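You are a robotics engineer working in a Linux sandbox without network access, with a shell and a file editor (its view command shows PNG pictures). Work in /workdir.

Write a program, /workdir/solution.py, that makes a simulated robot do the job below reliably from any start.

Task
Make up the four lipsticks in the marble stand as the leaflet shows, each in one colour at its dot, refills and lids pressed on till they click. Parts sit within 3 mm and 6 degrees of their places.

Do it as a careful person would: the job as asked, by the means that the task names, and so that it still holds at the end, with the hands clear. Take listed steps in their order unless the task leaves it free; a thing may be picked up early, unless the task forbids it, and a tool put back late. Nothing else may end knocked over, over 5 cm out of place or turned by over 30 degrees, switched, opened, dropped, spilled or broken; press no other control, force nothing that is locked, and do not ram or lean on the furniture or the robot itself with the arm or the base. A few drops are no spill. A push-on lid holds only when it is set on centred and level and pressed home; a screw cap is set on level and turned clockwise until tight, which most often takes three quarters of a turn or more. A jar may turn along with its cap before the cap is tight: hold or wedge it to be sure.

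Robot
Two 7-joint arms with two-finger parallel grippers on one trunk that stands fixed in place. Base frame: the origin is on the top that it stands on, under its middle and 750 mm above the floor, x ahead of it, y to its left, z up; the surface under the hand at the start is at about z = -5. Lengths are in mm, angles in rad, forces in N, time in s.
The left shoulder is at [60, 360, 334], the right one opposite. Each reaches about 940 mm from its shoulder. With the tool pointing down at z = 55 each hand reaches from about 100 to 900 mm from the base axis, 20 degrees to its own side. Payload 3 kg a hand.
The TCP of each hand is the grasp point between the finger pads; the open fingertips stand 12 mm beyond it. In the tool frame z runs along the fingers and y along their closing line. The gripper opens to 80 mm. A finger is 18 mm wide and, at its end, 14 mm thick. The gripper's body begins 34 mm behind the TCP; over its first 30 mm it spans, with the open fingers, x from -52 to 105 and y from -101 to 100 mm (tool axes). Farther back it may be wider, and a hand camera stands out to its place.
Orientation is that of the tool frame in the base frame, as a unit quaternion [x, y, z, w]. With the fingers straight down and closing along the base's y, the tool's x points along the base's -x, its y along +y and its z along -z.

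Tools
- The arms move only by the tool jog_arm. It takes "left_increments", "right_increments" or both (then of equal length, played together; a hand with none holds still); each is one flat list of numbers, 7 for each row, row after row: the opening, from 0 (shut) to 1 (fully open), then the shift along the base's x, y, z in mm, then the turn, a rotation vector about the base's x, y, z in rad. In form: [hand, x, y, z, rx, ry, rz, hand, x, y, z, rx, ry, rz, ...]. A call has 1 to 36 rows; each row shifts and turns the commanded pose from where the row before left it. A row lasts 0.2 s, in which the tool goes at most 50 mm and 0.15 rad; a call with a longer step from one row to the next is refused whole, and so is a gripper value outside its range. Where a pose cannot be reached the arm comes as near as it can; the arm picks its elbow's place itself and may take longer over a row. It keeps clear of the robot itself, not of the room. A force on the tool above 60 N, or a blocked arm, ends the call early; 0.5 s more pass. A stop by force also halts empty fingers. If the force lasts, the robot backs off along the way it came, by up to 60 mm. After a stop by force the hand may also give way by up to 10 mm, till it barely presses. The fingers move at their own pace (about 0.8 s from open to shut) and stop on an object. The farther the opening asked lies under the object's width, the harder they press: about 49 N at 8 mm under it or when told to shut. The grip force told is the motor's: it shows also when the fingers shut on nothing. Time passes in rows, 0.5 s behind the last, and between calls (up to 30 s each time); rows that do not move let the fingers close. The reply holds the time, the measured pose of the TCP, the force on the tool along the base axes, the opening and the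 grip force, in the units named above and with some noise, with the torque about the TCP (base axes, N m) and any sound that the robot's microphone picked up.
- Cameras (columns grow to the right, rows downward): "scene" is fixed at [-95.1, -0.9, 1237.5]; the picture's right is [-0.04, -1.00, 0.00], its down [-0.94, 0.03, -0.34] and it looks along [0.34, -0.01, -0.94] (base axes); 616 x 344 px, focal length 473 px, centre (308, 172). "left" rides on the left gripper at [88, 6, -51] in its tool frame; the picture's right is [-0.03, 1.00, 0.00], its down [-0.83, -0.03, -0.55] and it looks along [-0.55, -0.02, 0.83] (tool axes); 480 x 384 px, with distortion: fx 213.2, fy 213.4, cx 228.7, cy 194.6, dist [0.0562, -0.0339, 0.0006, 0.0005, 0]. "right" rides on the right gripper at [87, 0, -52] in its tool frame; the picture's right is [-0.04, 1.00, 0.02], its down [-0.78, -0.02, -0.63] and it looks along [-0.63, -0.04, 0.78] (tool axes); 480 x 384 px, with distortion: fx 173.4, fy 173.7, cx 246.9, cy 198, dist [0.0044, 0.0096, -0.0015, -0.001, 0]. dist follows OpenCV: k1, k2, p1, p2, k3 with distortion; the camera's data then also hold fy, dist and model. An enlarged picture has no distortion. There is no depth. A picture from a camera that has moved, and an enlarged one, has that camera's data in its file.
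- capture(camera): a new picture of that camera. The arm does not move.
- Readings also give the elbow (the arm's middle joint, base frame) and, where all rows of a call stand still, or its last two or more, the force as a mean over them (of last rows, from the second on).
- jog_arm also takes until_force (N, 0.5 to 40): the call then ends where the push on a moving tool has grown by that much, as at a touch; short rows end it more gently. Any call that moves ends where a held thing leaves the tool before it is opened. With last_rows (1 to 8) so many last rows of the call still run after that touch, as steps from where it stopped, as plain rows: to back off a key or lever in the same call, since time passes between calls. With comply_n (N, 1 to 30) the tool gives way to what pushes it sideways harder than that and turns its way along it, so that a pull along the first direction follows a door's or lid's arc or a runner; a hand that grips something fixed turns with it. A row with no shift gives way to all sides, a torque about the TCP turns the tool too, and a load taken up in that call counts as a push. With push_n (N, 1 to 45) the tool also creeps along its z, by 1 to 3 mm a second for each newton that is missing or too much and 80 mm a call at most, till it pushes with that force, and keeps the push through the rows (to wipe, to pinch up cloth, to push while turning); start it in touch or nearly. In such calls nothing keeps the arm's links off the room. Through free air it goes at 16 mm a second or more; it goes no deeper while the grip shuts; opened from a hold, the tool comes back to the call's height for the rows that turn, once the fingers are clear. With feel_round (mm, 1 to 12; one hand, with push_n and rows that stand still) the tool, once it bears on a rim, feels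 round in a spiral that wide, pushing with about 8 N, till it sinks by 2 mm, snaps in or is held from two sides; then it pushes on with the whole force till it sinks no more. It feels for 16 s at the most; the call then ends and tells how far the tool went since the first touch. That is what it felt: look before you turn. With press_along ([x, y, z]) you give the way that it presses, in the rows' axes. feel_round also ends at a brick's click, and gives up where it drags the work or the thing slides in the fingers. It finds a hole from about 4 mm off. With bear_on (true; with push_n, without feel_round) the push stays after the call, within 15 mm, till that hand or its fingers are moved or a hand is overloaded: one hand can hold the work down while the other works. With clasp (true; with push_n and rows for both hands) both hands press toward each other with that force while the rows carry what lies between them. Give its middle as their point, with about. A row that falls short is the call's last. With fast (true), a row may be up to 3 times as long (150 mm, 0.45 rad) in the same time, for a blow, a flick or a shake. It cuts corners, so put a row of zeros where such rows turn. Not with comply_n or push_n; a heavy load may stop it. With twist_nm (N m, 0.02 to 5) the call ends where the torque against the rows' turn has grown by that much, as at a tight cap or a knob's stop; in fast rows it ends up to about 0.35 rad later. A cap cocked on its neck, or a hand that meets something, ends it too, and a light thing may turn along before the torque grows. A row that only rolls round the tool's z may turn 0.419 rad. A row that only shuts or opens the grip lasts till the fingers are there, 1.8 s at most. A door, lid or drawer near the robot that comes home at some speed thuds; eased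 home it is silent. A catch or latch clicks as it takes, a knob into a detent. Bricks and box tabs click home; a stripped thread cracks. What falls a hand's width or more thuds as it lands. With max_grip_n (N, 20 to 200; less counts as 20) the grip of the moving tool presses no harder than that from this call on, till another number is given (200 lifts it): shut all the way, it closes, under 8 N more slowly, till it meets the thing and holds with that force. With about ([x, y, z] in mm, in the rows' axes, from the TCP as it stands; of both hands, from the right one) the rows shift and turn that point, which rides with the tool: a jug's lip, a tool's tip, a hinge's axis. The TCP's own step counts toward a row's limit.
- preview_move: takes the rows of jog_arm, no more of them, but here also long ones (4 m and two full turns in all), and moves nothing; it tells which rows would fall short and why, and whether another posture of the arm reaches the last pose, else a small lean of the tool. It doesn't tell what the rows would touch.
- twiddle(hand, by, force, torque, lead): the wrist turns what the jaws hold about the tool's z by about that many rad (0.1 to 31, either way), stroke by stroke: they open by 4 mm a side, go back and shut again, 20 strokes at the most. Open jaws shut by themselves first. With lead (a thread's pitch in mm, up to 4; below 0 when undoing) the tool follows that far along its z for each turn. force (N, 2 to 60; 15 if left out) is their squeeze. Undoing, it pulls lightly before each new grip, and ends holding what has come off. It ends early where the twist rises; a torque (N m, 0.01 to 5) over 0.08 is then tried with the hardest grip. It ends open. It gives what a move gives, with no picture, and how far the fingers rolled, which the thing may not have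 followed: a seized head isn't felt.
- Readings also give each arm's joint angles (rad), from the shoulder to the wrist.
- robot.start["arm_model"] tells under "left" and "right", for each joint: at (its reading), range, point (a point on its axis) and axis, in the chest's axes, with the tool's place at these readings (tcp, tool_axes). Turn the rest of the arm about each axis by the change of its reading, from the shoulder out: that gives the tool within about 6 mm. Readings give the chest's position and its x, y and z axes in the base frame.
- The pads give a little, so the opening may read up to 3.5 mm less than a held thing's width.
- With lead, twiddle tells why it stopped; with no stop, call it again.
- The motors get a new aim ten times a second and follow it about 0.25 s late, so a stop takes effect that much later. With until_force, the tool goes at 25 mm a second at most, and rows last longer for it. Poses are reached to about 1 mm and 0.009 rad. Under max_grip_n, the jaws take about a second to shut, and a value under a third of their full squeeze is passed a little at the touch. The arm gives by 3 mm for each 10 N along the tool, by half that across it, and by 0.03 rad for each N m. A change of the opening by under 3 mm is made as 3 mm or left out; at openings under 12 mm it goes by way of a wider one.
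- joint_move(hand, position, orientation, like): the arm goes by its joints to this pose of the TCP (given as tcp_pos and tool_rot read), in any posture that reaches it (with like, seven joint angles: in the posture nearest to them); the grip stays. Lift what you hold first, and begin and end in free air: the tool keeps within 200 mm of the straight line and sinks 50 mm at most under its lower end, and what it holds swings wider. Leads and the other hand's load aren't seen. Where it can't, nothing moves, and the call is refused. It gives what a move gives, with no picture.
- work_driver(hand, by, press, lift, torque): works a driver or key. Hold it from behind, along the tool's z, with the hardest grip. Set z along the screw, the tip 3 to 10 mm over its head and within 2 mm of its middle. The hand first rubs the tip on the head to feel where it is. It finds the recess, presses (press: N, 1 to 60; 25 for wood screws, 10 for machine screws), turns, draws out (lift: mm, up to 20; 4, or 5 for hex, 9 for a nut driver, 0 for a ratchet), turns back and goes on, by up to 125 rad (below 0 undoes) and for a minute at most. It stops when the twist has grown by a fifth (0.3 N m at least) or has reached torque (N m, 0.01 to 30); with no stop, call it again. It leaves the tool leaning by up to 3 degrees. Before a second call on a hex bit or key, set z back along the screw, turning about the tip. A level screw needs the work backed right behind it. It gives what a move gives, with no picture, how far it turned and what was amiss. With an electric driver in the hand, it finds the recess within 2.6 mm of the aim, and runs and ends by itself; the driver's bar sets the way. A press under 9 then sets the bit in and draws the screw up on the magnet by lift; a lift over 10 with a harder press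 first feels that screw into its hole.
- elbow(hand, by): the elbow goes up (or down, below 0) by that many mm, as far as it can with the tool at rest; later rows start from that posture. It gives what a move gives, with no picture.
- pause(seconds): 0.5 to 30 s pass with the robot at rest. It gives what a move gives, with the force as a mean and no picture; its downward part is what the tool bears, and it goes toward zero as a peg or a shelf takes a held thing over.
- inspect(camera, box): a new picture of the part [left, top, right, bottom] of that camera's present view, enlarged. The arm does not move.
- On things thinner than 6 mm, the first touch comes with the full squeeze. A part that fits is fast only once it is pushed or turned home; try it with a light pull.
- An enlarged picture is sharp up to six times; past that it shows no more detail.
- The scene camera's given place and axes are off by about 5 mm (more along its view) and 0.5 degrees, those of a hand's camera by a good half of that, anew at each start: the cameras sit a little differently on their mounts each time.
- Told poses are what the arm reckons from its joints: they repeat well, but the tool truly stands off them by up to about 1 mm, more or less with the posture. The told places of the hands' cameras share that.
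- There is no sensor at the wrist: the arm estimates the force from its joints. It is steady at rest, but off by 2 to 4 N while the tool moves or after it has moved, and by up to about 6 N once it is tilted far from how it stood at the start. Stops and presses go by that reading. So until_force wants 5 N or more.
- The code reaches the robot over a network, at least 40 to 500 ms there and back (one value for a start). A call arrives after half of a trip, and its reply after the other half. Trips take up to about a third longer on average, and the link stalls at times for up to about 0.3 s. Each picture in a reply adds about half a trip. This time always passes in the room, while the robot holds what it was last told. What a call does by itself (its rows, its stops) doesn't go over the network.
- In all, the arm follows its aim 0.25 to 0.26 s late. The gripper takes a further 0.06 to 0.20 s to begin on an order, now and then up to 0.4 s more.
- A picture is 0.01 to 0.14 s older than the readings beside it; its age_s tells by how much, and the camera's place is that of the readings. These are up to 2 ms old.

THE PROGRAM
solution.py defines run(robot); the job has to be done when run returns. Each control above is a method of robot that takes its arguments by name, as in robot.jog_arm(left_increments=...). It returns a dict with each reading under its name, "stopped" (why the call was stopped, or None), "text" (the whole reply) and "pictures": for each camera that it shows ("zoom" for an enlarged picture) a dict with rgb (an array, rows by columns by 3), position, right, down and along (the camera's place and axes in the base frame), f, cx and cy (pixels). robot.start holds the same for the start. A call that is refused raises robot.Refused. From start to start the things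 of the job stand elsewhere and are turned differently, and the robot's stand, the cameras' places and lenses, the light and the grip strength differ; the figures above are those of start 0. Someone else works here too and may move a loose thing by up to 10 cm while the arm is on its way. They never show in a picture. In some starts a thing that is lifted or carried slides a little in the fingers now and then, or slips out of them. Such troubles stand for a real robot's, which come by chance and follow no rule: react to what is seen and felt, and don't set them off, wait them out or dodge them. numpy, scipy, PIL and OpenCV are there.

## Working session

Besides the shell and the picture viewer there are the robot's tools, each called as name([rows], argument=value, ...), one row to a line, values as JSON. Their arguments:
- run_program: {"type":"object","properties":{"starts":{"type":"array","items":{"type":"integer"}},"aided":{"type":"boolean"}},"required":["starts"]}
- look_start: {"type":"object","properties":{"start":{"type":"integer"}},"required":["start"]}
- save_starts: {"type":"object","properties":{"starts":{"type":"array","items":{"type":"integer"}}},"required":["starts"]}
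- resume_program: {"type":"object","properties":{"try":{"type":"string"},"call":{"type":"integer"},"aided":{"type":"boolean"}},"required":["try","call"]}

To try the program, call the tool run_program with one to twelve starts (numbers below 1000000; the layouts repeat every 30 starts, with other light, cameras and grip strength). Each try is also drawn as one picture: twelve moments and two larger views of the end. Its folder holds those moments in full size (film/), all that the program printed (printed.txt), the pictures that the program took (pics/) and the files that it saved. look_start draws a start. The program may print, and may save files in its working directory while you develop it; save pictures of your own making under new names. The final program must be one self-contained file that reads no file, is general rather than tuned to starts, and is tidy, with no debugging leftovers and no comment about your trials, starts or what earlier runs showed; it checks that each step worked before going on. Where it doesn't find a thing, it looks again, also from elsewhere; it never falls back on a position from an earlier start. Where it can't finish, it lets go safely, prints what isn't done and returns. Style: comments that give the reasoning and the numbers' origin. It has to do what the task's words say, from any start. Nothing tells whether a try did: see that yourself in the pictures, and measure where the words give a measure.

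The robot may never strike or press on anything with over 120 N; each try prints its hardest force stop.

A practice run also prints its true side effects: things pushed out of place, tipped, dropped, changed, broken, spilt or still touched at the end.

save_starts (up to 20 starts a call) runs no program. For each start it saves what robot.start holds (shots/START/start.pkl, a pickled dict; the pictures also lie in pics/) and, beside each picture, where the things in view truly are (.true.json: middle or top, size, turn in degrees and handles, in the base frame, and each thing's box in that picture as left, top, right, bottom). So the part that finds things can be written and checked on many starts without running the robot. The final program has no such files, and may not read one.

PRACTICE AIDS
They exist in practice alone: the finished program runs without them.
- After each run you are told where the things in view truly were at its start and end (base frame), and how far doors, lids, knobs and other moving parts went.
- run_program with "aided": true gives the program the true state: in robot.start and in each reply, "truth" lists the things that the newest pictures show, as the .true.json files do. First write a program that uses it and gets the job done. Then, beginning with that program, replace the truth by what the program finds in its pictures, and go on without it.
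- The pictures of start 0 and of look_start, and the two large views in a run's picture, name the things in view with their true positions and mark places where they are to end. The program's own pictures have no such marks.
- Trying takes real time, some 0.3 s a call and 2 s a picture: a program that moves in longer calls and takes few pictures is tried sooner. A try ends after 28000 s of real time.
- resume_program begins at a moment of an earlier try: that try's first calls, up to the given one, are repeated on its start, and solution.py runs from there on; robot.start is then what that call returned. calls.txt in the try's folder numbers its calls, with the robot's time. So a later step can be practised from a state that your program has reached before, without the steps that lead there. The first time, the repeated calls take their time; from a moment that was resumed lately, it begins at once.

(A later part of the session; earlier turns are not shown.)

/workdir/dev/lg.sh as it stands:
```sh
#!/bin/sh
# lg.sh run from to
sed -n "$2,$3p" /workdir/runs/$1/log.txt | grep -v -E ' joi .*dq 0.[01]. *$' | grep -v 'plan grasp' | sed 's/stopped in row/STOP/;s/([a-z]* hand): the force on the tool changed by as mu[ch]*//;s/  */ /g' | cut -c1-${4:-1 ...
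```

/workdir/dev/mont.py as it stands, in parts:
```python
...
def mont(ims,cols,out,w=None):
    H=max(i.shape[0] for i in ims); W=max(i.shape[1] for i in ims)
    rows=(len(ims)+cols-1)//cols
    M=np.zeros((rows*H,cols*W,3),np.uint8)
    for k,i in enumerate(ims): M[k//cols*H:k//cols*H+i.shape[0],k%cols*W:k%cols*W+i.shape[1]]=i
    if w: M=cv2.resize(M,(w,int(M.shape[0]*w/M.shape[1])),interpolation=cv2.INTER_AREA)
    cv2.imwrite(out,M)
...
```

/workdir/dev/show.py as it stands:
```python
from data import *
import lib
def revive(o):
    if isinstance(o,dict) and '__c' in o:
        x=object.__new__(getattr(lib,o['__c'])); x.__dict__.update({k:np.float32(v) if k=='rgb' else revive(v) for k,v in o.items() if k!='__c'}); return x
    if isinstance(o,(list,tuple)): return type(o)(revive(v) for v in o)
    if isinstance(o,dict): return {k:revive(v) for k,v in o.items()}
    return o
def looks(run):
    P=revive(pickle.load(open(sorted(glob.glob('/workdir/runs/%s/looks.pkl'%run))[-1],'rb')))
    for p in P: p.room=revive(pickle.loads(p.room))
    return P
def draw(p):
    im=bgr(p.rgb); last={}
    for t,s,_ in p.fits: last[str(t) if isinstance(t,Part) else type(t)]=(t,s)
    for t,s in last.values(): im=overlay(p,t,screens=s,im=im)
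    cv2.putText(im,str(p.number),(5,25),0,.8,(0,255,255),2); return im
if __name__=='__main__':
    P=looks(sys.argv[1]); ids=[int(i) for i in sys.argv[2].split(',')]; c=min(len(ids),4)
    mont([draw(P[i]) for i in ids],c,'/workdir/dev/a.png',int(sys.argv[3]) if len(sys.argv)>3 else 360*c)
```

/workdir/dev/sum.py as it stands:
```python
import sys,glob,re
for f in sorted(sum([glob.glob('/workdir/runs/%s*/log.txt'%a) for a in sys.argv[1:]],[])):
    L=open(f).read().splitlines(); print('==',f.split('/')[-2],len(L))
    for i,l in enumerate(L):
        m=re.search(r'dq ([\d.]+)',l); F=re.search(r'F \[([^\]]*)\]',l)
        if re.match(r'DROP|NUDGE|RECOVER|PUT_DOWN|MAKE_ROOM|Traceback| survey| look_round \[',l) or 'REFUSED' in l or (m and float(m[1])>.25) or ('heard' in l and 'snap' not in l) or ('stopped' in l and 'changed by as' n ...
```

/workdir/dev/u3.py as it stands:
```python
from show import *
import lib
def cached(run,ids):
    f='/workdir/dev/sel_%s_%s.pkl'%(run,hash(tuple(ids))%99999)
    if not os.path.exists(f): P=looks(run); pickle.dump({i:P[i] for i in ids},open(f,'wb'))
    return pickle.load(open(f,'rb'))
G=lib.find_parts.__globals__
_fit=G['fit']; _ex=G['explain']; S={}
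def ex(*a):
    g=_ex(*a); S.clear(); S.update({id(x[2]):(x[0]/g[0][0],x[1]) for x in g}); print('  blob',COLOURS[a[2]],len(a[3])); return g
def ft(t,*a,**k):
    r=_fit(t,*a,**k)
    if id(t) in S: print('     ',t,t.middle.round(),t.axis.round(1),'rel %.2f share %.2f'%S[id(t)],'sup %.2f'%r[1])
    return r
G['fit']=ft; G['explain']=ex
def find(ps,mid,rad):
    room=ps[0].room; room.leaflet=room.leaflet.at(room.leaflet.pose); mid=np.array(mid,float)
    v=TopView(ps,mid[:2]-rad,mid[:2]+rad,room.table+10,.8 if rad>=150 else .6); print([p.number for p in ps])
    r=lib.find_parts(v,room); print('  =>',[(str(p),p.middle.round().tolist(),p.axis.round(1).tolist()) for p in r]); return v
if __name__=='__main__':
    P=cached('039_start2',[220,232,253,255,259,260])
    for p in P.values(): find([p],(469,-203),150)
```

```bash
cd /workdir/dev && python3 sum.py 047 | grep -v -E "survey|slipped|PUT_DOWN" | sed "s/\.0//g;s/('[a-z]*', //g;s/  */ /g" | cut -c1-130
```

```text
== 047_start14 1265
67 DROP orange case [298. 191.9 90.8] off 8
72 DROPPED [(197, 215, 16), 0), (265, 431, 16), 0), (296, 206, 32), 73), (320, 21, 16), 0)]
110 RECOVER the orange case has shifted in the right hand
131 #115 REFUSED joint_move was refused: it found no way there; nothing moved
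140 DROP orange case [303.7 199.4 91.8] off 6.4
145 DROPPED [(197, 215, 16), 0), (265, 431, 16), 0), (290, 200, 32), 71), (320, 21, 16), 0)]
216 DROP purple case [319.5 107.2 90.2] off 4.5
221 DROPPED [(265, 431, 16), 0), (284, 248, 24), 0), (290, 200, 32), 69), (325, 97, 31), 74)]
256 RECOVER the purple case has shifted in the right hand
389 #304 REFUSED joint_move was refused: it found no way there; nothing moved
397 DROP orange case [301.8 196.9 91.6] off 5.8
402 DROPPED [(285, 247, 24), 0), (291, 202, 32), 68), (310, 151, 24), 0), (322, 102, 24), 0)]
438 RECOVER the orange case has shifted in the right hand
445 #352 REFUSED joint_move was refused: it found no way there; nothing moved
620 DROP pink refill [310.8 149.8 127. ] off 1.5
625 DROPPED [(309, 151, 55), 0), (321, 103, 54), 0), (384, 220, 7), 90), (459, -6, 7), 90)]
970 #721 REFUSED joint_move was refused: it found no way there; nothing moved
998 DROP purple lid [322.4 99.9 145.7] off 3.7
1003 DROPPED [(129, 14, 9), 90), (206, -177, 9), 90), (296, 199, 66), 0), (324, 98, 82), 15)]
1076 look_round [347.9 99.6 21.6]
1084 RECOVER the purple lid is not where it was
1214 DROP pink lid [311. 152.4 145.9] off 3.3
1219 DROPPED [(283, 247, 66), 0), (296, 199, 66), 0), (309, 151, 67), 0), (321, 104, 66), 0)]
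== 047_start21 1586
150 RECOVER the stand is not where it was
164 RECOVER the stand has been moved
198 look_round [428.7 227.2 13.1]
207 RECOVER the pink case is not where it was
235 DROP purple case [193. 110.5 87.6] off 3.6
240 DROPPED [(181, 111, 28), 72), (327, 96, 21), 0), (358, 1, 13), 0), (378, 269, 13), 0)]
262 look_round [234. 70.2 29.4]
267 RECOVER the purple case is not where it was
277 look_round [162.4 106.8 7.1]
282 RECOVER the purple case is not where it was
299 look_round [409.6 -36.3 13.1]
307 RECOVER the orange case is not where it was
332 RECOVER the stand is not where it was
347 RECOVER the stand has been moved
377 DROP orange case [285.3 94.8 87.4] off 7
382 DROPPED [(181, 111, 28), 72), (277, 107, 28), 59), (327, 96, 21), 0), (378, 269, 13), 0)]
421 RECOVER the stand is not where it was
438 RECOVER the stand has been moved
469 DROP pink case [230.9 100.5 87.5] off 6.8
474 DROPPED [(181, 111, 28), 72), (239, 110, 28), 71), (277, 107, 28), 59), (327, 96, 21), 0)]
495 look_round [326.5 69.4 29.4]
503 RECOVER the orange case is not where it was
523 RECOVER the right hand did not get hold of the pink case
540 look_round [155.4 122.3 7.1]
545 RECOVER the purple case is not where it was
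563 look_round [226.3 73.3 28.9]
568 RECOVER the purple case is not where it was
596 RECOVER the right hand did not get hold of the purple case
616 look_round [174. 102.1 7.1]
621 RECOVER the purple case is not where it was
639 RECOVER the right hand did not get hold of the pink case
651 look_round [236.4 107. 29.4]
656 RECOVER the pink case is not where it was
667 look_round [162.6 111.6 7.1]
673 RECOVER the purple case is not where it was
691 look_round [322.4 70.5 29.4]
699 RECOVER the orange case is not where it was
721 look_round [228.9 115.4 29.4]
726 RECOVER the pink case is not where it was
744 look_round [322.4 70.6 29.4]
752 RECOVER the orange case is not where it was
763 look_round [168.1 136.5 7.1]
770 RECOVER the purple case is not where it was
790 look_round [322.6 70.6 29.4]
799 RECOVER the orange case is not where it was
815 look_round [278.5 75. 29.4]
820 RECOVER the pink case is not where it was
867 RECOVER the orange case has shifted in the right hand
874 #576 REFUSED joint_move was refused: it found no way there; nothing moved
891 look_round [439.8 -39. 81.3]
899 RECOVER the orange case is not where it was
934 RECOVER the pink case has shifted in the right hand
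991 RECOVER the stand has been moved
1067 DROP orange case [268.6 103.3 88.3] off 6.9
1072 DROPPED [(179, 115, 30), 28), (279, -1, 13), 0), (284, 105, 28), 74), (324, 97, 21), 0)]
1091 look_round [231.4 75.1 28.9]
1096 RECOVER the purple case is not where it was
1117 look_round [163.6 118.1 13.1]
1123 RECOVER the purple case is not where it was
1141 look_round [231.4 75.1 28.9]
1146 RECOVER the purple case is not where it was
1159 RECOVER the right hand did not get hold of the red refill
1183 RECOVER the stand is not where it was
1198 RECOVER the stand has been moved
1257 look_round [368. 119.8 7.1]
1265 RECOVER the red lid is not where it was
1334 DROP red lid [320.5 92.5 136.2] off 5.9
1339 DROPPED [(243, -281, 7), 90), (323, 98, 61), 0), (406, 149, 7), 90), (418, -155, 7), 90)]
1388 look_round [343.8 119.7 18.7]
1393 RECOVER the red lid is not where it was
1415 RECOVER the right hand did not get hold of the red lid
1441 RECOVER the right hand did not get hold of the red lid
1457 RECOVER the right hand did not get hold of the red lid
1483 RECOVER the right hand did not get hold of the red lid
1492 look_round [310.6 99.5 41. ]
1497 RECOVER the red lid is not where it was
1523 #982 1732s jog r [311.6 101. 57.2] F [-1.2 1.6 0.3] o 0 stopped in row 1 (right hand): the held thing left the tool; the comm
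1527 RECOVER the right hand did not get hold of the red lid
1536 look_round [311.7 100.1 41. ]
1541 RECOVER the red lid is not where it was
1567 RECOVER the right hand did not get hold of the red lid
1583 RECOVER the right hand did not get hold of the red lid
== 047_start6 1791
64 look_round [197.2 146. 12.3]
70 RECOVER the pink case is not where it was
88 #64 124s jog r [248.9 120.1 102.3] F [-0.1 1.1 0.2] o 0 stopped in row 4 (right hand): the held thing left the tool; the comma
126 DROP purple case [354.3 20.5 86.4] off 3.3
131 DROPPED [(226, -37, 12), 0), (256, 193, 6), 90), (358, 31, 27), 55), (481, -20, 12), 0)]
166 DROP purple case [356.1 18. 88.7] off 4.9
171 DROPPED [(226, -37, 12), 0), (256, 193, 6), 90), (351, 29, 27), 71), (481, -20, 12), 0)]
207 RECOVER the purple case has shifted in the right hand
295 RECOVER the red case has shifted in the right hand
303 DROP red case [309.3 150.7 91.2] off 5.2
308 DROPPED [(226, -37, 12), 0), (256, 193, 6), 90), (311, 163, 28), 49), (356, 24, 20), 0)]
468 #338 578s joi r [339.7 68.2 94.2] F [-0.2 0. 0.6] o 0 dq 03 stopped (right hand): the held thing left the tool; the commanded 
541 DROP pink case [347.4 68.9 87.2] off 7.5
546 DROPPED [(310, 158, 20), 0), (325, 115, 20), 0), (334, 71, 27), 74), (355, 26, 20), 0)]
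602 RECOVER the pink case has shifted in the right hand
646 #460 788s joi l [ 481.7 -193.9 108. ] F [-1.3 -0.2 0.4] o 0 dq 0.53 stopped (left hand): the held thing left the tool; the com
760 DROP orange refill [325.2 111.3 91.7] off 2.9
765 DROPPED [(266, 290, 4), 90), (325, 114, 49), 0), (389, 167, 4), 90), (440, 142, 28), 0)]
868 #621 1048s joi r [285.1 207.7 119.5] F [-0.1 0.4 2.8] o 0 dq 01 stopped (right hand): the held thing left the tool; the comman
1082 DROP pink lid [335.9 68.2 136.8] off 4.9
1087 DROPPED [(124, 196, 6), 90), (341, 71, 60), 0), (379, -99, 6), 90), (408, -187, 6), 90)]
1257 DROP purple lid [360.7 25.9 135.9] off 5
1262 DROPPED [(310, 158, 59), 0), (326, 115, 59), 0), (341, 71, 60), 0), (354, 25, 73), 11)]
1566 look_round [286.9 2.3 17.9]
1571 RECOVER the purple lid is not where it was
1613 MAKE_ROOM 3)
1614 NUDGE 3)
1623 look_round [312.9 22.4 6.2]
1633 RECOVER the purple lid is not where it was
1648 look_round [322.2 13. 40.3]
1653 RECOVER the purple lid is not where it was
1662 look_round [331.3 -18.8 17.9]
1667 RECOVER the purple lid is not where it was
1698 RECOVER the left hand did not get hold of the purple lid
1707 look_round [330.3 6.8 40.3]
1712 RECOVER the purple lid is not where it was
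```

```bash
cd /workdir/dev && ./lg.sh 047_start21 125 350 190 | grep -v -E "^ *#[0-9]+ [0-9]+s (jog|joi)" | head -120
```

```text
 purple lid [ 243 -281 7] [ 0.1 -1. 0. ]; red case [255 -18 13] [0. 0. 1.]
PICK ('case', 0)
 look_closely left ('case', 0)
 note_parts 
 red case [257 -19 13] [0. 0. 1.]
 fit pic43 red case sup 0.99 d [-0.2 0. -0. ] rot [ 0. 0.3 -0. ]
INSERT left
 see_seat left
 fit pic44 red case sup 0.99 d [ 0. -0. 0.4] rot [ 0.1 -0.3 0. ]
 fit pic44 Stand sup 0.00 d [0. 0. 0.] rot [0. 0. 0.]
RECOVER the stand is not where it was
 survey
 note_parts 
 orange lid [ 471 -194 7] [-0.5 0.9 0. ]; red lid [368 120 7] [-1. -0.1 0. ]; purple lid [ 293 -319 7] [ 0.1 -1. 0. ]; pink lid [458 109 7] [-0.7 0.8 0. ]; pink case [429 227 13] [0. 0. 1.];
INSERT left
 see_seat left
 fit pic59 red case sup 0.93 d [-0.2 -0. -0.3] rot [ 0. -0. 0.]
 fit pic59 Stand sup 0.00 d [0. 0. 0.] rot [0. 0. 0.]
 fit pic60 Stand sup 0.81 d [ 0. -0. 0.1] rot [-0.1 0. -0. ]
RECOVER the stand has been moved
INSERT left
 see_seat left
 fit pic61 red case sup 0.91 d [0.1 0.4 0.2] rot [-0. -0.1 -0. ]
 fit pic61 Stand sup 1.00 d [-0.1 0.3 -0.1] rot [-0. 0. 0.1]
COME_OFF left ('case', 0)
 fit pic62 red case sup 0.98 d [-0.9 -1. -0.2] rot [-0.6 0.8 0. ]
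 fit pic62 red case sup 0.18 d [1.5 1.1 0.1] rot [-0.5 0.7 -0. ]
 check_home left ('case', 0)
 fit pic63 Stand sup 0.99 d [ 0.1 -0.1 0. ] rot [-0. 0. -0.1]
 fit pic63 red case sup 0.96 d [ 0.1 0. -0.9] rot [-0.1 0.1 -0. ]
PICK ('case', 2)
 look_closely right ('case', 2)
 note_parts 
 
 fit pic64 pink case sup 0.00 d [0. 0. 0.] rot [0. 0. 0.]
 look_round [428.7 227.2 13.1]
 plan view [428.7 227.2 -3.6] (210, 280) [3.7 0.3 5. 3.4] -> left cost 0.3 w 0.0 o 31.1 z [-0. -0. -1.] x [ 0.9 0.5 -0. ] 0.0s
 note_parts 
 pink lid [406 149 7] [-0.6 0.8 0. ]; red lid [316 160 7] [-1. -0.1 0. ]; pink case [377 269 13] [0. 0. 1.]; purple refill [497 89 23] [0. 0. 1.]; purple case [470 170 13] [0. 0. 1.]
RECOVER the pink case is not where it was
PICK ('case', 3)
 look_closely right ('case', 3)
 note_parts 
 purple case [473 172 13] [0. 0. 1.]
 fit pic66 purple case sup 0.96 d [ 0.1 0.2 -0. ] rot [0.2 0. 0. ]
INSERT right
 see_seat right
 fit pic67 purple case sup 0.88 d [-0.2 0.2 -0.1] rot [ 0. -0.1 0. ]
 fit pic67 Stand sup 1.00 d [ 0.1 -0. -0.4] rot [-0. 0. -0.]
DROP purple case [193. 110.5 87.6] off 3.6
DROPPED [('case', (181.0, 111.0, 28.0), 72), ('case', (327.0, 96.0, 21.0), 0), ('case', (358.0, 1.0, 13.0), 0), ('case', (378.0, 269.0, 13.0), 0)]
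RECOVER the purple case has slipped out of the right hand
 survey
 note_parts 
 orange lid [ 470 -195 7] [-0.5 0.9 0. ]; red lid [368 120 7] [-1. -0.1 0. ]; purple lid [ 293 -319 7] [ 0.1 -1. 0. ]; pink lid [458 109 7] [-0.7 0.8 0. ]; purple case [234 70 29] [-1. 0.2 0
PICK ('case', 3)
 look_closely right ('case', 3)
 note_parts 
 
 fit pic80 purple case sup 0.00 d [0. 0. 0.] rot [0. 0. 0.]
 look_round [234. 70.2 29.4]
 plan view [234. 70.2 -3.6] (210, 280) [5. 1. 3.7 4.7] -> right cost 0.1 w 0.0 o 35.0 z [-0. -0. -1.] x [ 0.9 0.5 -0. ] 0.0s
 note_parts 
 purple case [162 107 7] [-1. -0. 0.]; red lid [317 160 7] [-1. -0.1 0. ]; orange case [357 -1 13] [0. 0. 1.]; orange refill [327 -82 5] [0.6 0.8 0. ]
RECOVER the purple case is not where it was
PICK ('case', 3)
 look_closely right ('case', 3)
 note_parts 
 purple lid [160 111 7] [1. 0. 0.]
 look_round [162.4 106.8 7.1]
 plan view [162.4 106.8 -3.6] (210, 280) [0.5 3.4 2.9 3.9] -> right cost 0.1 w 0.0 o 35.0 z [-0. -0. -1.] x [ 1. 0.3 -0. ] 0.0s
 note_parts 
 purple case [169 108 7] [-1. 0. 0.]; orange refill [327 -81 5] [0.6 0.8 0. ]
RECOVER the purple case is not where it was
 survey
 note_parts 
 orange lid [ 471 -194 7] [-0.5 0.9 0. ]; red lid [368 120 7] [-1. -0.1 0. ]; purple lid [ 293 -319 7] [ 0.1 -1. 0. ]; pink lid [458 109 7] [-0.6 0.8 0. ]; purple case [234 70 29] [-1. 0.2 0
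PICK ('case', 1)
 look_closely right ('case', 1)
 note_parts 
 
 fit pic96 orange case sup 0.00 d [0. 0. 0.] rot [0. 0. 0.]
 look_round [409.6 -36.3 13.1]
 plan view [409.6 -36.3 -3.6] (210, 280) [1. 5.5 2.4 2.6] -> left cost 0.2 w 0.0 o 31.1 z [-0. -0. -1.] x [-0.7 0.7 0. ] 0.0s
 note_parts 
 orange lid [ 418 -155 7] [-0.5 0.9 0. ]; purple refill [504 95 23] [0. 0. 1.]; red refill [487 1 23] [0. 0. 1.]; orange refill [327 -83 5] [0.6 0.8 0. ]; pink refill [495 48 23] [0. 0. 1.];
RECOVER the orange case is not where it was
PICK ('case', 1)
 look_closely left ('case', 1)
 note_parts 
 orange case [357 1 13] [0. 0. 1.]
 fit pic98 orange case sup 0.98 d [-0.1 -0. -0. ] rot [0. 0.3 0. ]
INSERT left
 see_seat left
 fit pic99 orange case sup 0.97 d [-0.1 0.2 -0. ] rot [ 0. 0.1 -0. ]
 fit pic99 Stand sup 0.07 d [-2.9 3.2 0.2] rot [ 0. -0. 0.4]
 fit pic99 red case sup 0.00 d [ 0. 0. -0.] rot [0. 0. 0.]
RECOVER the stand is not where it was
 survey
 note_parts 
 orange lid [ 470 -195 7] [-0.5 0.9 0. ]; red lid [368 120 7] [-1. -0.1 0. ]; purple lid [ 293 -319 7] [ 0.1 -1. 0. ]; pink lid [458 109 7] [-0.7 0.8 0. ]; purple case [234 70 29] [-1. 0.2 0
INSERT left
 see_seat left
 fit pic114 orange case sup 1.00 d [ 0. -0.1 0.2] rot [ 0. -0. -0.]
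 fit pic114 Stand sup 0.08 d [ 1.5 2.2 -0. ] rot [-0. 0. 0.1]
 fit pic114 red case sup 0.00 d [ 0. 0. -0.] rot [0. 0. 0.]
 fit pic115 Stand sup 0.77 d [ 0. -0. 0.1] rot [-0. 0. 0.]
RECOVER the stand has been moved
PUT_DOWN left
 plan free_place left -> left cost 0.5 w 20.6 o 32.6 z [ 0. 0. -1.] x [-1. 0. -0.] 0.0s
```

```bash
cd /workdir/dev && sed -n '1,/^def resting_ways/p' src/60_finding.py; sed -n '1,/def note_parts/p' src/80_eyes.py
```

```text
# ------------------------------------------------------------ finding things


class TopView(Picture):
    """Pictures from one place, joined and seen as by a camera there that looks straight down."""

    def __init__(self, pictures, low, high, z, cell):
        eye = pictures[0].pose.p
        rows, columns = np.int32((np.array(high) - low)[:2] / cell)
        super().__init__(np.zeros((rows, columns, 3), np.float32), (eye[2] - z) / cell,
                         np.array([high[1] - eye[1], high[0] - eye[0]]) / cell, Pose(eye, frame(-UP, [0, -1, 0])))
        self.cell, self.valid = cell, np.zeros((rows, columns), bool)
        self.grid = np.stack(np.meshgrid(np.arange(columns), np.arange(rows)), axis=-1)
        places = self.on_level(self.grid, z)
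        for picture in pictures:
            seen, rgb = self.mask(picture.shows, z), picture.sample(picture.project(places))
            shared = seen & self.valid
            if shared.sum() > 100:   # each picture has its own exposure
                rgb *= np.median((self.rgb[shared] + 1) / (rgb[shared] + 1))
            self.rgb[seen], self.valid[seen] = rgb[seen], True
        if self.valid.any():
            self.rgb[~self.valid] = np.median(self.rgb[self.valid][::7], axis=0)
        self.value = self.rgb.max(axis=-1)
        self.level = np.median(self.value[::4, ::4])
        stride = int(10 / cell)
        usual = ndimage.percentile_filter(self.value[::stride, ::stride], 45, 21)   # most of any 210 mm is table
        self.table_light = cv2.resize(usual, (columns, rows)) + 1
        self.like = likeness(self.rgb, self.table_light)

    def mask(self, test, z):
        """A test of places on the level z, for all pixels (worked out for every third)."""
        coarse = test(self.on_level(self.grid[::3, ::3] + 1, z))
        return np.kron(coarse, np.ones((3, 3), bool))[:self.size[1], :self.size[0]]

    def blobs(self, mask, least, most):
        """Patches with an area (mm^2) between the bounds, the largest first, each as its pixels."""
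        labels = ndimage.label(mask)[0]
        patches = [np.argwhere(labels[window] == k + 1)[:, ::-1] + [window[1].start, window[0].start]
                   for k, window in enumerate(ndimage.find_objects(labels))]
        return sorted((p for p in patches if least < len(p) * self.cell ** 2 < most), key=len, reverse=True)


def find_stand(view, room):
    """Any two coloured dots at a multiple of the pitch suggest a stand; its other dots and its holes confirm it."""
    known = room.stand
    top = known.pose.p[2] if known else room.table + Stand.SIZE[2]
    tinted = view.like[..., :4].sum(axis=-1)
    spots = [view.on_level(blob.mean(axis=0), top) for blob in view.blobs(tinted > 0.3, 50, 330)]
    guesses = []
    for (a, b), (i, j) in itertools.product(itertools.permutations(spots, 2), itertools.combinations(range(4), 2)):
        scale = np.linalg.norm(b - a) / (Stand.DOTS[j, 0] - Stand.DOTS[i, 0])
        if not 0.85 < scale < 1.15:
            continue
        axes = frame(UP, b - a)
        pose = Pose((a + b) / 2 - axes @ (Stand.DOTS[i] + Stand.DOTS[j]) * scale / 2, axes)
        if known:   # its size then tells its distance
            pose.p, scale = view.pose.p + (pose.p - view.pose.p) * known.scale / scale, known.scale
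        dots, holes, marble = (view.sample(view.project(pose.world((centres[:, None] + radius * ROUND) * scale)))
                               for centres, radius in ((Stand.DOTS, 5), (Stand.HOLES, 6), (Stand.HOLES, 19)))
        like = likeness(dots, view.level).mean(axis=1)
        colours = known.colours if known else max(itertools.permutations(range(4)),
                                                  key=lambda order: like[range(4), order].sum())
        # Whether it is empty or filled, a hole is darker than the marble in its green.
        darker = ramp(holes[..., 1].mean(axis=1) / np.percentile(marble[..., 1], 70), 0.95, 0.6)
        guesses.append((like[range(4), colours].sum() + darker.sum(), Stand(pose, scale, colours)))
    for score, stand in sorted(guesses, key=lambda guess: -guess[0])[:3]:
        stand, support = fit(stand, view, (9, 9, 9, 0, 0, 0.05), 3.0, [stand.seat(*key) for key in room.seated])
        if score > (4.5 if known else 6.4) and support > 0.3:
            return stand
    return None


def find_leaflet(view, room):
    """The leaflet's foot is the nearest sharp, straight line that is much longer than stand or rack."""
    light = np.log(view.value + 10)
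    yaws, across, ahead = np.radians(np.arange(-30, 30, 0.3)), np.arange(-480.0, 480, 4), np.arange(250.0, 700)
    flat = np.stack(np.meshgrid(ahead, across, [room.table + 3], indexing="ij"), axis=-1)[:, :, 0]
    sharpness = np.abs(ndimage.gaussian_filter(light, (0.8, 1.5), order=(1, 0))) / view.cell
    sharpness[~ndimage.binary_erosion(view.valid, iterations=4)] = 0
    lined = np.array([cv2.remap(sharpness, np.float32(view.project(flat @ turn(UP * yaw).T)), None, cv2.INTER_LINEAR)
                      for yaw in yaws])
    lined = ramp(ndimage.maximum_filter1d(lined, 3, axis=1), 0.02, 0.05)
    share = ndimage.uniform_filter1d(lined, 90, axis=2, mode="constant")   # over 360 mm
    at_yaw, at_ahead, at_across = np.nonzero(share > max(0.93 * share.max(), 0.7))
    if not len(at_yaw):
        return None
    middles = ahead[at_ahead] * np.cos(yaws[at_yaw]) - across[at_across] * np.sin(yaws[at_yaw])
    k = int(np.median(at_yaw[middles < middles.min() + 40]))
    row = at_ahead[at_yaw == k].min() + 2
    # The printed frame runs along just above the foot; with it, the line's ends stand out from things beside it.
    along = np.minimum(lined[k, row - 2:row + 3].max(axis=0), lined[k, row + 6:row + 18].max(axis=0))
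    gain = np.cumsum(along - 0.5)
    first, last = np.unravel_index(np.argmax(np.triu(gain - gain[:, None])), (len(gain),) * 2)
    # The line is that of the shadow, 4 mm before the board's edge, which is 4 mm off the table.
    foot = turn(UP * yaws[k]) @ [ahead[row] + 4, (across[first] + across[last]) / 2 + 2, room.table + 4]
    return Leaflet(Pose(foot, turn(UP * (yaws[k] - np.pi / 2))), across[last] - across[first] + 4)


def table_in(view, room):
    """The pixels that show the table, and neither the leaflet's drawings nor the room beyond."""
    blank = 30.0   # the leaflet has no drawings up to this height
    return view.valid & view.mask(
        lambda places: (room.tabletop().distance(places) < blank) & ~room.leaflet.box.hides(view.pose.p, places),
        room.table + blank)


def find_rack(view, room):
    """The rack is the dark block of its size: its outline is tried at all places and turns."""
    scale = room.stand.scale
    near = room.rack.pose.p if room.rack else room.leaflet.pose.world([0, -60, 0])
    near = np.array([*near[:2], room.table + Rack.SIZE[2] * scale / 2])
    light = np.log(view.value + 10)
    slopes = np.dstack([ndimage.gaussian_filter(light, 0.7 / view.cell, order=order) for order in ((0, 1), (1, 0))])
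    # All sharp edges count alike, and the soft ones of shadows not at all.
    slopes = unit(slopes) * ramp(np.linalg.norm(slopes, axis=-1, keepdims=True) / view.cell, 0.03, 0.07)
    slopes[~view.valid | view.mask(lambda places: np.linalg.norm(places - near, axis=-1) > 400, near[2])] = 0
    stride, half = round(1.6 / view.cell), 100
    slopes = np.float32(cv2.GaussianBlur(slopes, (0, 0), 2.5 / view.cell))[::stride, ::stride]
    slopes = np.pad(slopes, ((half, half), (half, half), (0, 0)))
    guesses = []
    for yaw in np.radians(np.arange(0, 180, 2.5)):
        rack = Rack(Pose(near, turn(UP * yaw)), scale)
        points, normals, _ = rack.outline(view)
        offsets = np.round((view.project(rack.pose.world(points)) - view.project(near)) / stride)
        kernel = np.zeros((2 * half + 1, 2 * half + 1, 2), np.float32)
        kernel[tuple(np.int32(np.clip(offsets + half, 0, 2 * half)).T[::-1])] = normals
        _, score, _, at = cv2.minMaxLoc(cv2.matchTemplate(slopes, kernel, cv2.TM_CCORR))
        guesses.append((score, rack.at(Pose(view.on_level(np.array(at) * stride, near[2]), rack.pose.R))))
    score, rack = max(guesses, key=lambda guess: guess[0])
    rack, support = fit(rack, view, (5, 5, 0, 0, 0, 0.05), 7.0, [room.stand.box])
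    return rack if support > 0.4 else None


def resting_ways(place, room):


# ------------------------------------------------------------------- looking

WORK_AREA = np.array([(-60.0, -600.0), (720.0, 600.0)])   # all of the table that the arms can work on
TABLE_TINT = (0.97, 1.0, 1.04)                            # the grey table, next to the marble's white
TIP_REACH = FINGERTIP + 0.4                               # the TCP over a surface when a touch stops it


def spread(low, high, z, step):
    return np.array(list(itertools.product(np.arange(low[0], high[0], step), np.arange(low[1], high[1], step), [z])))


def marble(stand):
    return stand.pose.world(spread((-100, -28), (100, 28), 0, 4) * stand.scale)


class Eyes:
    """Keeps the room's model true to what the cameras see."""

    def __init__(self, link, planner):
        self.planner, self.mover, self.room = planner, planner.mover, planner.room
        self.scene = Camera(link, "scene")

    def overview(self, camera):
        return camera.tiles(spread(*WORK_AREA, self.room.table, 40), 0.85)

    def top_view(self, pictures, middle=None, radius=0.0):
        if middle is None:
            return TopView(pictures, *WORK_AREA, self.room.table + 10, 0.8)
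        cell = 0.6 if radius < 150 else 0.8
        return TopView(pictures, middle[:2] - radius, middle[:2] + radius, self.room.table + 10, cell)

    def go_and_see(self, place, heights, arms=None, yaws=YAWS):
        """Bring a hand's camera over a place. Returns that arm, or None if none gets there."""
        option = self.planner.view(place, heights, arms, yaws)
        if option:
            self.mover.go(option)
        return option and option.arm

    def some_yaws(self):
        """Sides picked by chance, so that a second look does not meet the same glare."""
        return self.mover.chance.choice(YAWS, 4, replace=False)

    def note_blocks(self, view):
        room = self.room
        room.stand = room.stand or find_stand(view, room)
        room.leaflet = room.leaflet or find_leaflet(view, room)
        if room.stand and room.leaflet:
            room.rack = find_rack(view, room) or room.rack

    def levelled(self, stand, picture):
        """The stand may have been moved, but not up or down: a picture need only tell its direction."""
        middle = picture.on_level(picture.project(stand.middle), self.room.stand.middle[2])
        return stand.at(Pose(middle, frame(UP, stand.pose.R[:, 0])))

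    def note_parts(self, view, familiar=()):
```

```bash
cd /workdir/dev && ./lg.sh 047_start14 1004 1140 230 | grep -E "fit|RECOV|purple lid \[|^[A-Z]|heard" | sed 's/.*\(purple lid \[[^;]*\).*/  \1/' | cut -c1-140; echo; ./lg.sh 047_start6 1263 1791 230 | grep -E "fit|RECOV|purple lid \[|^[A-Z]|heard|look_round" | sed 's/.*\(purple lid \[[^;]*\).*/  \1/' | grep -v -E "Stand|pink|red" | cut -c1-140
```

```text
RECOVER the purple lid has slipped out of the right hand
  purple lid [348 100 22] [0. 0. 1.]
PICK ('lid', 0)
 fit pic157 red lid sup 0.87 d [-0.2 -0. 0. ] rot [-0. 0.4 -0. ]
HAND_OVER left
 fit pic158 red lid sup 0.98 d [ 0.1 -0.3 0.3] rot [-0. -0.5 0.1]
INSERT right
 fit pic159 red lid sup 1.00 d [ 0. -0. 0.8] rot [ 0. -0.2 0. ]
 fit pic159 Stand sup 0.89 d [ 0.1 -0. 0. ] rot [0. 0. 0.]
 fit pic159 red refill sup 0.62 d [-0.2 -0.7 0. ] rot [0. 0. 0.]
 #797 1119s jog r [283.2 247.4 83.5] F [0. 0.1 0.8] o 22.5 STOP 20 heard: snap
COME_OFF right ('lid', 0)
 fit pic160 red lid sup 0.88 d [-0. -0.6 -0.1] rot [ 0.1 -0.4 -0. ]
 fit pic160 red lid sup 0.53 d [ 0.4 -6.3 -0.1] rot [-1.9 -0.4 0. ]
 fit pic161 Stand sup 0.97 d [ 0.3 0.4 -0. ] rot [-0. -0. 0.1]
 fit pic161 red lid sup 0.72 d [-0.1 -0.2 -0.8] rot [-0.3 -0.1 -0. ]
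PICK ('lid', 3)
 fit pic162 purple lid sup 0.06 d [ 0.1 -1.4 -0. ] rot [ 0.1 -0. 0. ]
  purple lid [321 103 66] [0. 0. 1.]
RECOVER the purple lid is not where it was
PICK ('lid', 3)
  purple lid [320 104 66] [0. 0. 1.]
 fit pic164 purple lid sup 0.83 d [-0. -0.1 0. ] rot [-0.1 -0. -0. ]
INSERT right
 fit pic165 purple lid sup 0.89 d [-0. 0.1 -0.6] rot [ 0. 0.1 -0. ]
 fit pic165 Stand sup 0.82 d [-0. -0. 0.3] rot [ 0. 0. -0.2]
 fit pic165 purple refill sup 0.74 d [-0.5 -0.3 0. ] rot [0. 0. 0.]
COME_OFF right ('lid', 3)
 fit pic166 purple lid sup 0.94 d [ 0.1 -0.4 0.3] rot [-1.3 1.2 -0. ]
 fit pic166 purple lid sup 0.59 d [-3.7 -4.5 -0.1] rot [-0.5 1.9 0. ]
PRESS right
 #835 1185s jog r [320.9 104.4 101.4] F [-0.8 0.5 9.4] o 0.0 heard: snap
 fit pic167 Stand sup 1.00 d [-0.1 -0.6 -0.1] rot [-0. -0. 0.1]
 fit pic167 purple lid sup 0.79 d [ 0.1 0.1 -0.2] rot [-0.3 -0.1 0. ]
PICK ('lid', 2)

RECOVER the purple lid has slipped out of the right hand
 look_round (170, -120)
 look_round (400, 0)
 look_round (170, 120)
 look_round (400, -250)
 look_round (260, -400)
 look_round (400, 250)
 look_round (580, -330)
 look_round (260, 420)
 look_round (580, 400)
 look_round (80, 150)
 look_round (80, -150)
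 look_round (170, -120)
 look_round (400, 0)
 look_round (170, 120)
 look_round (400, -250)
 look_round (260, -400)
 look_round (400, 250)
 look_round (580, -330)
 look_round (260, 420)
 look_round (580, 400)
 look_round (80, 150)
 look_round (80, -150)
 look_round (170, -120)
 look_round (400, 0)
 look_round (170, 120)
 look_round (400, -250)
 look_round (260, -400)
 look_round (400, 250)
 look_round (580, -330)
 look_round (260, 420)
 look_round (580, 400)
 look_round (80, 150)
 look_round (80, -150)
 look_round (170, -120)
 look_round (400, 0)
  purple lid [287 2 18] [0. 0. 1.]
PICK ('lid', 3)
  purple lid [330 35 40] [0. 0. 1.]
 fit pic258 purple lid sup 0.23 d [-0.1 0.4 0. ] rot [ 0.1 -0.1 -0. ]
 look_round [286.9 2.3 17.9]
  purple lid [313 22 6] [-0.5 -0.9 0. ]
RECOVER the purple lid is not where it was
PICK ('lid', 2)
INSERT right
 #1131 1909s jog r [340.9 70.5 75.3] F [ 1.9 1.1 -0.1] o 21.4 STOP 19 heard: snap
COME_OFF right ('lid', 2)
PICK ('lid', 3)
MAKE_ROOM ('lid', 3)
NUDGE ('lid', 3)
 fit pic264 purple lid sup 0.00 d [0. 0. 0.] rot [0. 0. 0.]
 look_round [312.9 22.4 6.2]
  purple lid [323 -13 18] [0. 0. 1.]
RECOVER the purple lid is not where it was
PICK ('lid', 3)
  purple lid [322 13 40] [0. 0. 1.]
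 fit pic266 purple lid sup 0.41 d [-0.1 0.2 -0. ] rot [ 0.6 0.2 -0. ]
  purple lid [297 39 6] [-0. -1. 0.]
 fit pic267 purple lid sup 0.21 d [ 0.5 0.2 -0. ] rot [ 0. -0. 0.8]
 look_round [322.2 13. 40.3]
  purple lid [331 -19 18] [0. 0. 1.]
RECOVER the purple lid is not where it was
PICK ('lid', 3)
 fit pic269 purple lid sup 0.00 d [0. 0. 0.] rot [0. 0. 0.]
 look_round [331.3 -18.8 17.9]
  purple lid [317 29 29] [-1. -0. 0.]
RECOVER the purple lid is not where it was
PICK ('lid', 3)
  purple lid [355 25 60] [0. 0. 1.]
 fit pic271 purple lid sup 0.77 d [-0.3 -0.2 0. ] rot [-0.2 -0.1 -0. ]
  purple lid [324 3 40] [0. 0. 1.]
 fit pic272 purple lid sup 0.56 d [-0. 0.1 -0. ] rot [-0.4 -0.2 0. ]
  purple lid [330 7 40] [0. 0. 1.]
 fit pic273 purple lid sup 0.48 d [-0. 0.2 -0. ] rot [-0.3 -0.2 -0. ]
RECOVER the left hand did not get hold of the purple lid
PICK ('lid', 3)
 fit pic274 purple lid sup 0.02 d [-1.4 4.4 -0. ] rot [0.2 0.1 0. ]
 look_round [330.3 6.8 40.3]
  purple lid [356 26 59] [0. 0. 1.]
RECOVER the purple lid is not where it was
PICK ('lid', 3)
  purple lid [356 26 59] [0. 0. 1.]
 fit pic276 purple lid sup 0.80 d [0.2 0.2 0. ] rot [ 0.1 -0. 0. ]
PUT_DOWN left
PICK ('lid', 3)
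  purple lid [381 -82 18] [0. 0. 1.]
 fit pic277 purple lid sup 0.95 d [ 0. -0. -0.] rot [ 0. -0.2 0. ]
INSERT left
 fit pic278 purple lid sup 0.84 d [0.1 0.5 0.5] rot [-0.1 -0. -0. ]
 fit pic278 purple lid sup 0.84 d [-0.6 0.6 1.1] rot [-0. 1. 0.]
 fit pic278 purple lid sup 0.86 d [-5.7 0.6 -0. ] rot [ 0. -3.2 0. ]
 fit pic278 purple lid sup 0.20 d [-0.7 0.1 -0.5] rot [ 0. 0.3 -0. ]
 fit pic278 purple lid sup 0.85 d [ 1.4 0.6 -4. ] rot [ 0. 4.1 -0. ]
 fit pic278 purple lid sup 0.84 d [5. 0.5 1.9] rot [-0. 4.2 0. ]
 fit pic278 purple lid sup 0.85 d [2.9 0.5 7.1] rot [-0.1 1.2 0. ]
 fit pic278 purple lid sup 0.86 d [-2.2 0.6 6. ] rot [-0.1 -3. -0. ]
 fit pic278 purple lid sup 0.85 d [3. 0.6 1.2] rot [-0. 10.9 -0. ]
 fit pic278 purple lid sup 0.85 d [-4.1 0.5 1.4] rot [-0.1 -9. 0. ]
 fit pic278 purple lid sup 0.85 d [6.6 0.6 1.8] rot [ 0.1 20.5 0. ]
 fit pic278 purple lid sup 0.27 d [-1.1 -0.5 -0.5] rot [-0. -3. 0.]
 fit pic278 purple lid sup 0.34 d [8.4 0.5 1.6] rot [-0. 14.7 -0. ]
 fit pic278 purple lid sup 0.31 d [-2.9 1.9 0.8] rot [-0.1 5.8 0.1]
 fit pic278 purple lid sup 0.31 d [11.7 0.6 2.6] rot [-0.2 20.8 -0.1]
 fit pic278 purple lid sup 0.31 d [-4.9 2. 2.2] rot [-0.1 -5.3 0. ]
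 fit pic278 purple lid sup 0.13 d [0.7 0.2 0.7] rot [ 0. -1.8 0. ]
 fit pic278 purple lid sup 0.18 d [-0.1 -0.9 0.1] rot [ 0. -2.4 -0. ]
 fit pic278 purple lid sup 0.23 d [0.5 0.3 1.2] rot [0. 3.3 0.1]
 fit pic278 purple lid sup 0.19 d [-0.1 -1.2 1.1] rot [-0. -1. 0.]
 fit pic278 purple lid sup 0.13 d [ 0.1 -0.1 1.1] rot [ 0. -0.6 0. ]
 fit pic278 purple lid sup 0.15 d [-0.3 -1.5 1.3] rot [-0. -0.5 0. ]
 fit pic278 purple refill sup 0.75 d [0.6 0.1 0. ] rot [0. 0. 0.]
 #1204 2059s jog l [357.7 25.9 75.1] F [-1.1 0.8 -0.2] o 21.1 STOP 19 heard: snap
COME_OFF left ('lid', 3)
 fit pic279 purple lid sup 0.73 d [ 1.3 -0.6 -0.1] rot [ 0. -0.1 -0. ]
 fit pic279 purple lid sup 0.29 d [ 4.2 -5.2 -0.2] rot [-2.4 0. 0. ]
 fit pic280 purple lid sup 0.78 d [ 0.3 -0.1 -0.6] rot [-0.1 -0.1 0. ]
```

```bash
cd /workdir/dev && python3 - <<'E'
from u3 import *
P=cached('047_start6',list(range(176,277)))
mont([draw(P[i]) for i in (257,258,259,266,270,271,272,275)],4,'/workdir/dev/a.png',1800)
E
```

```text
(no output)
```

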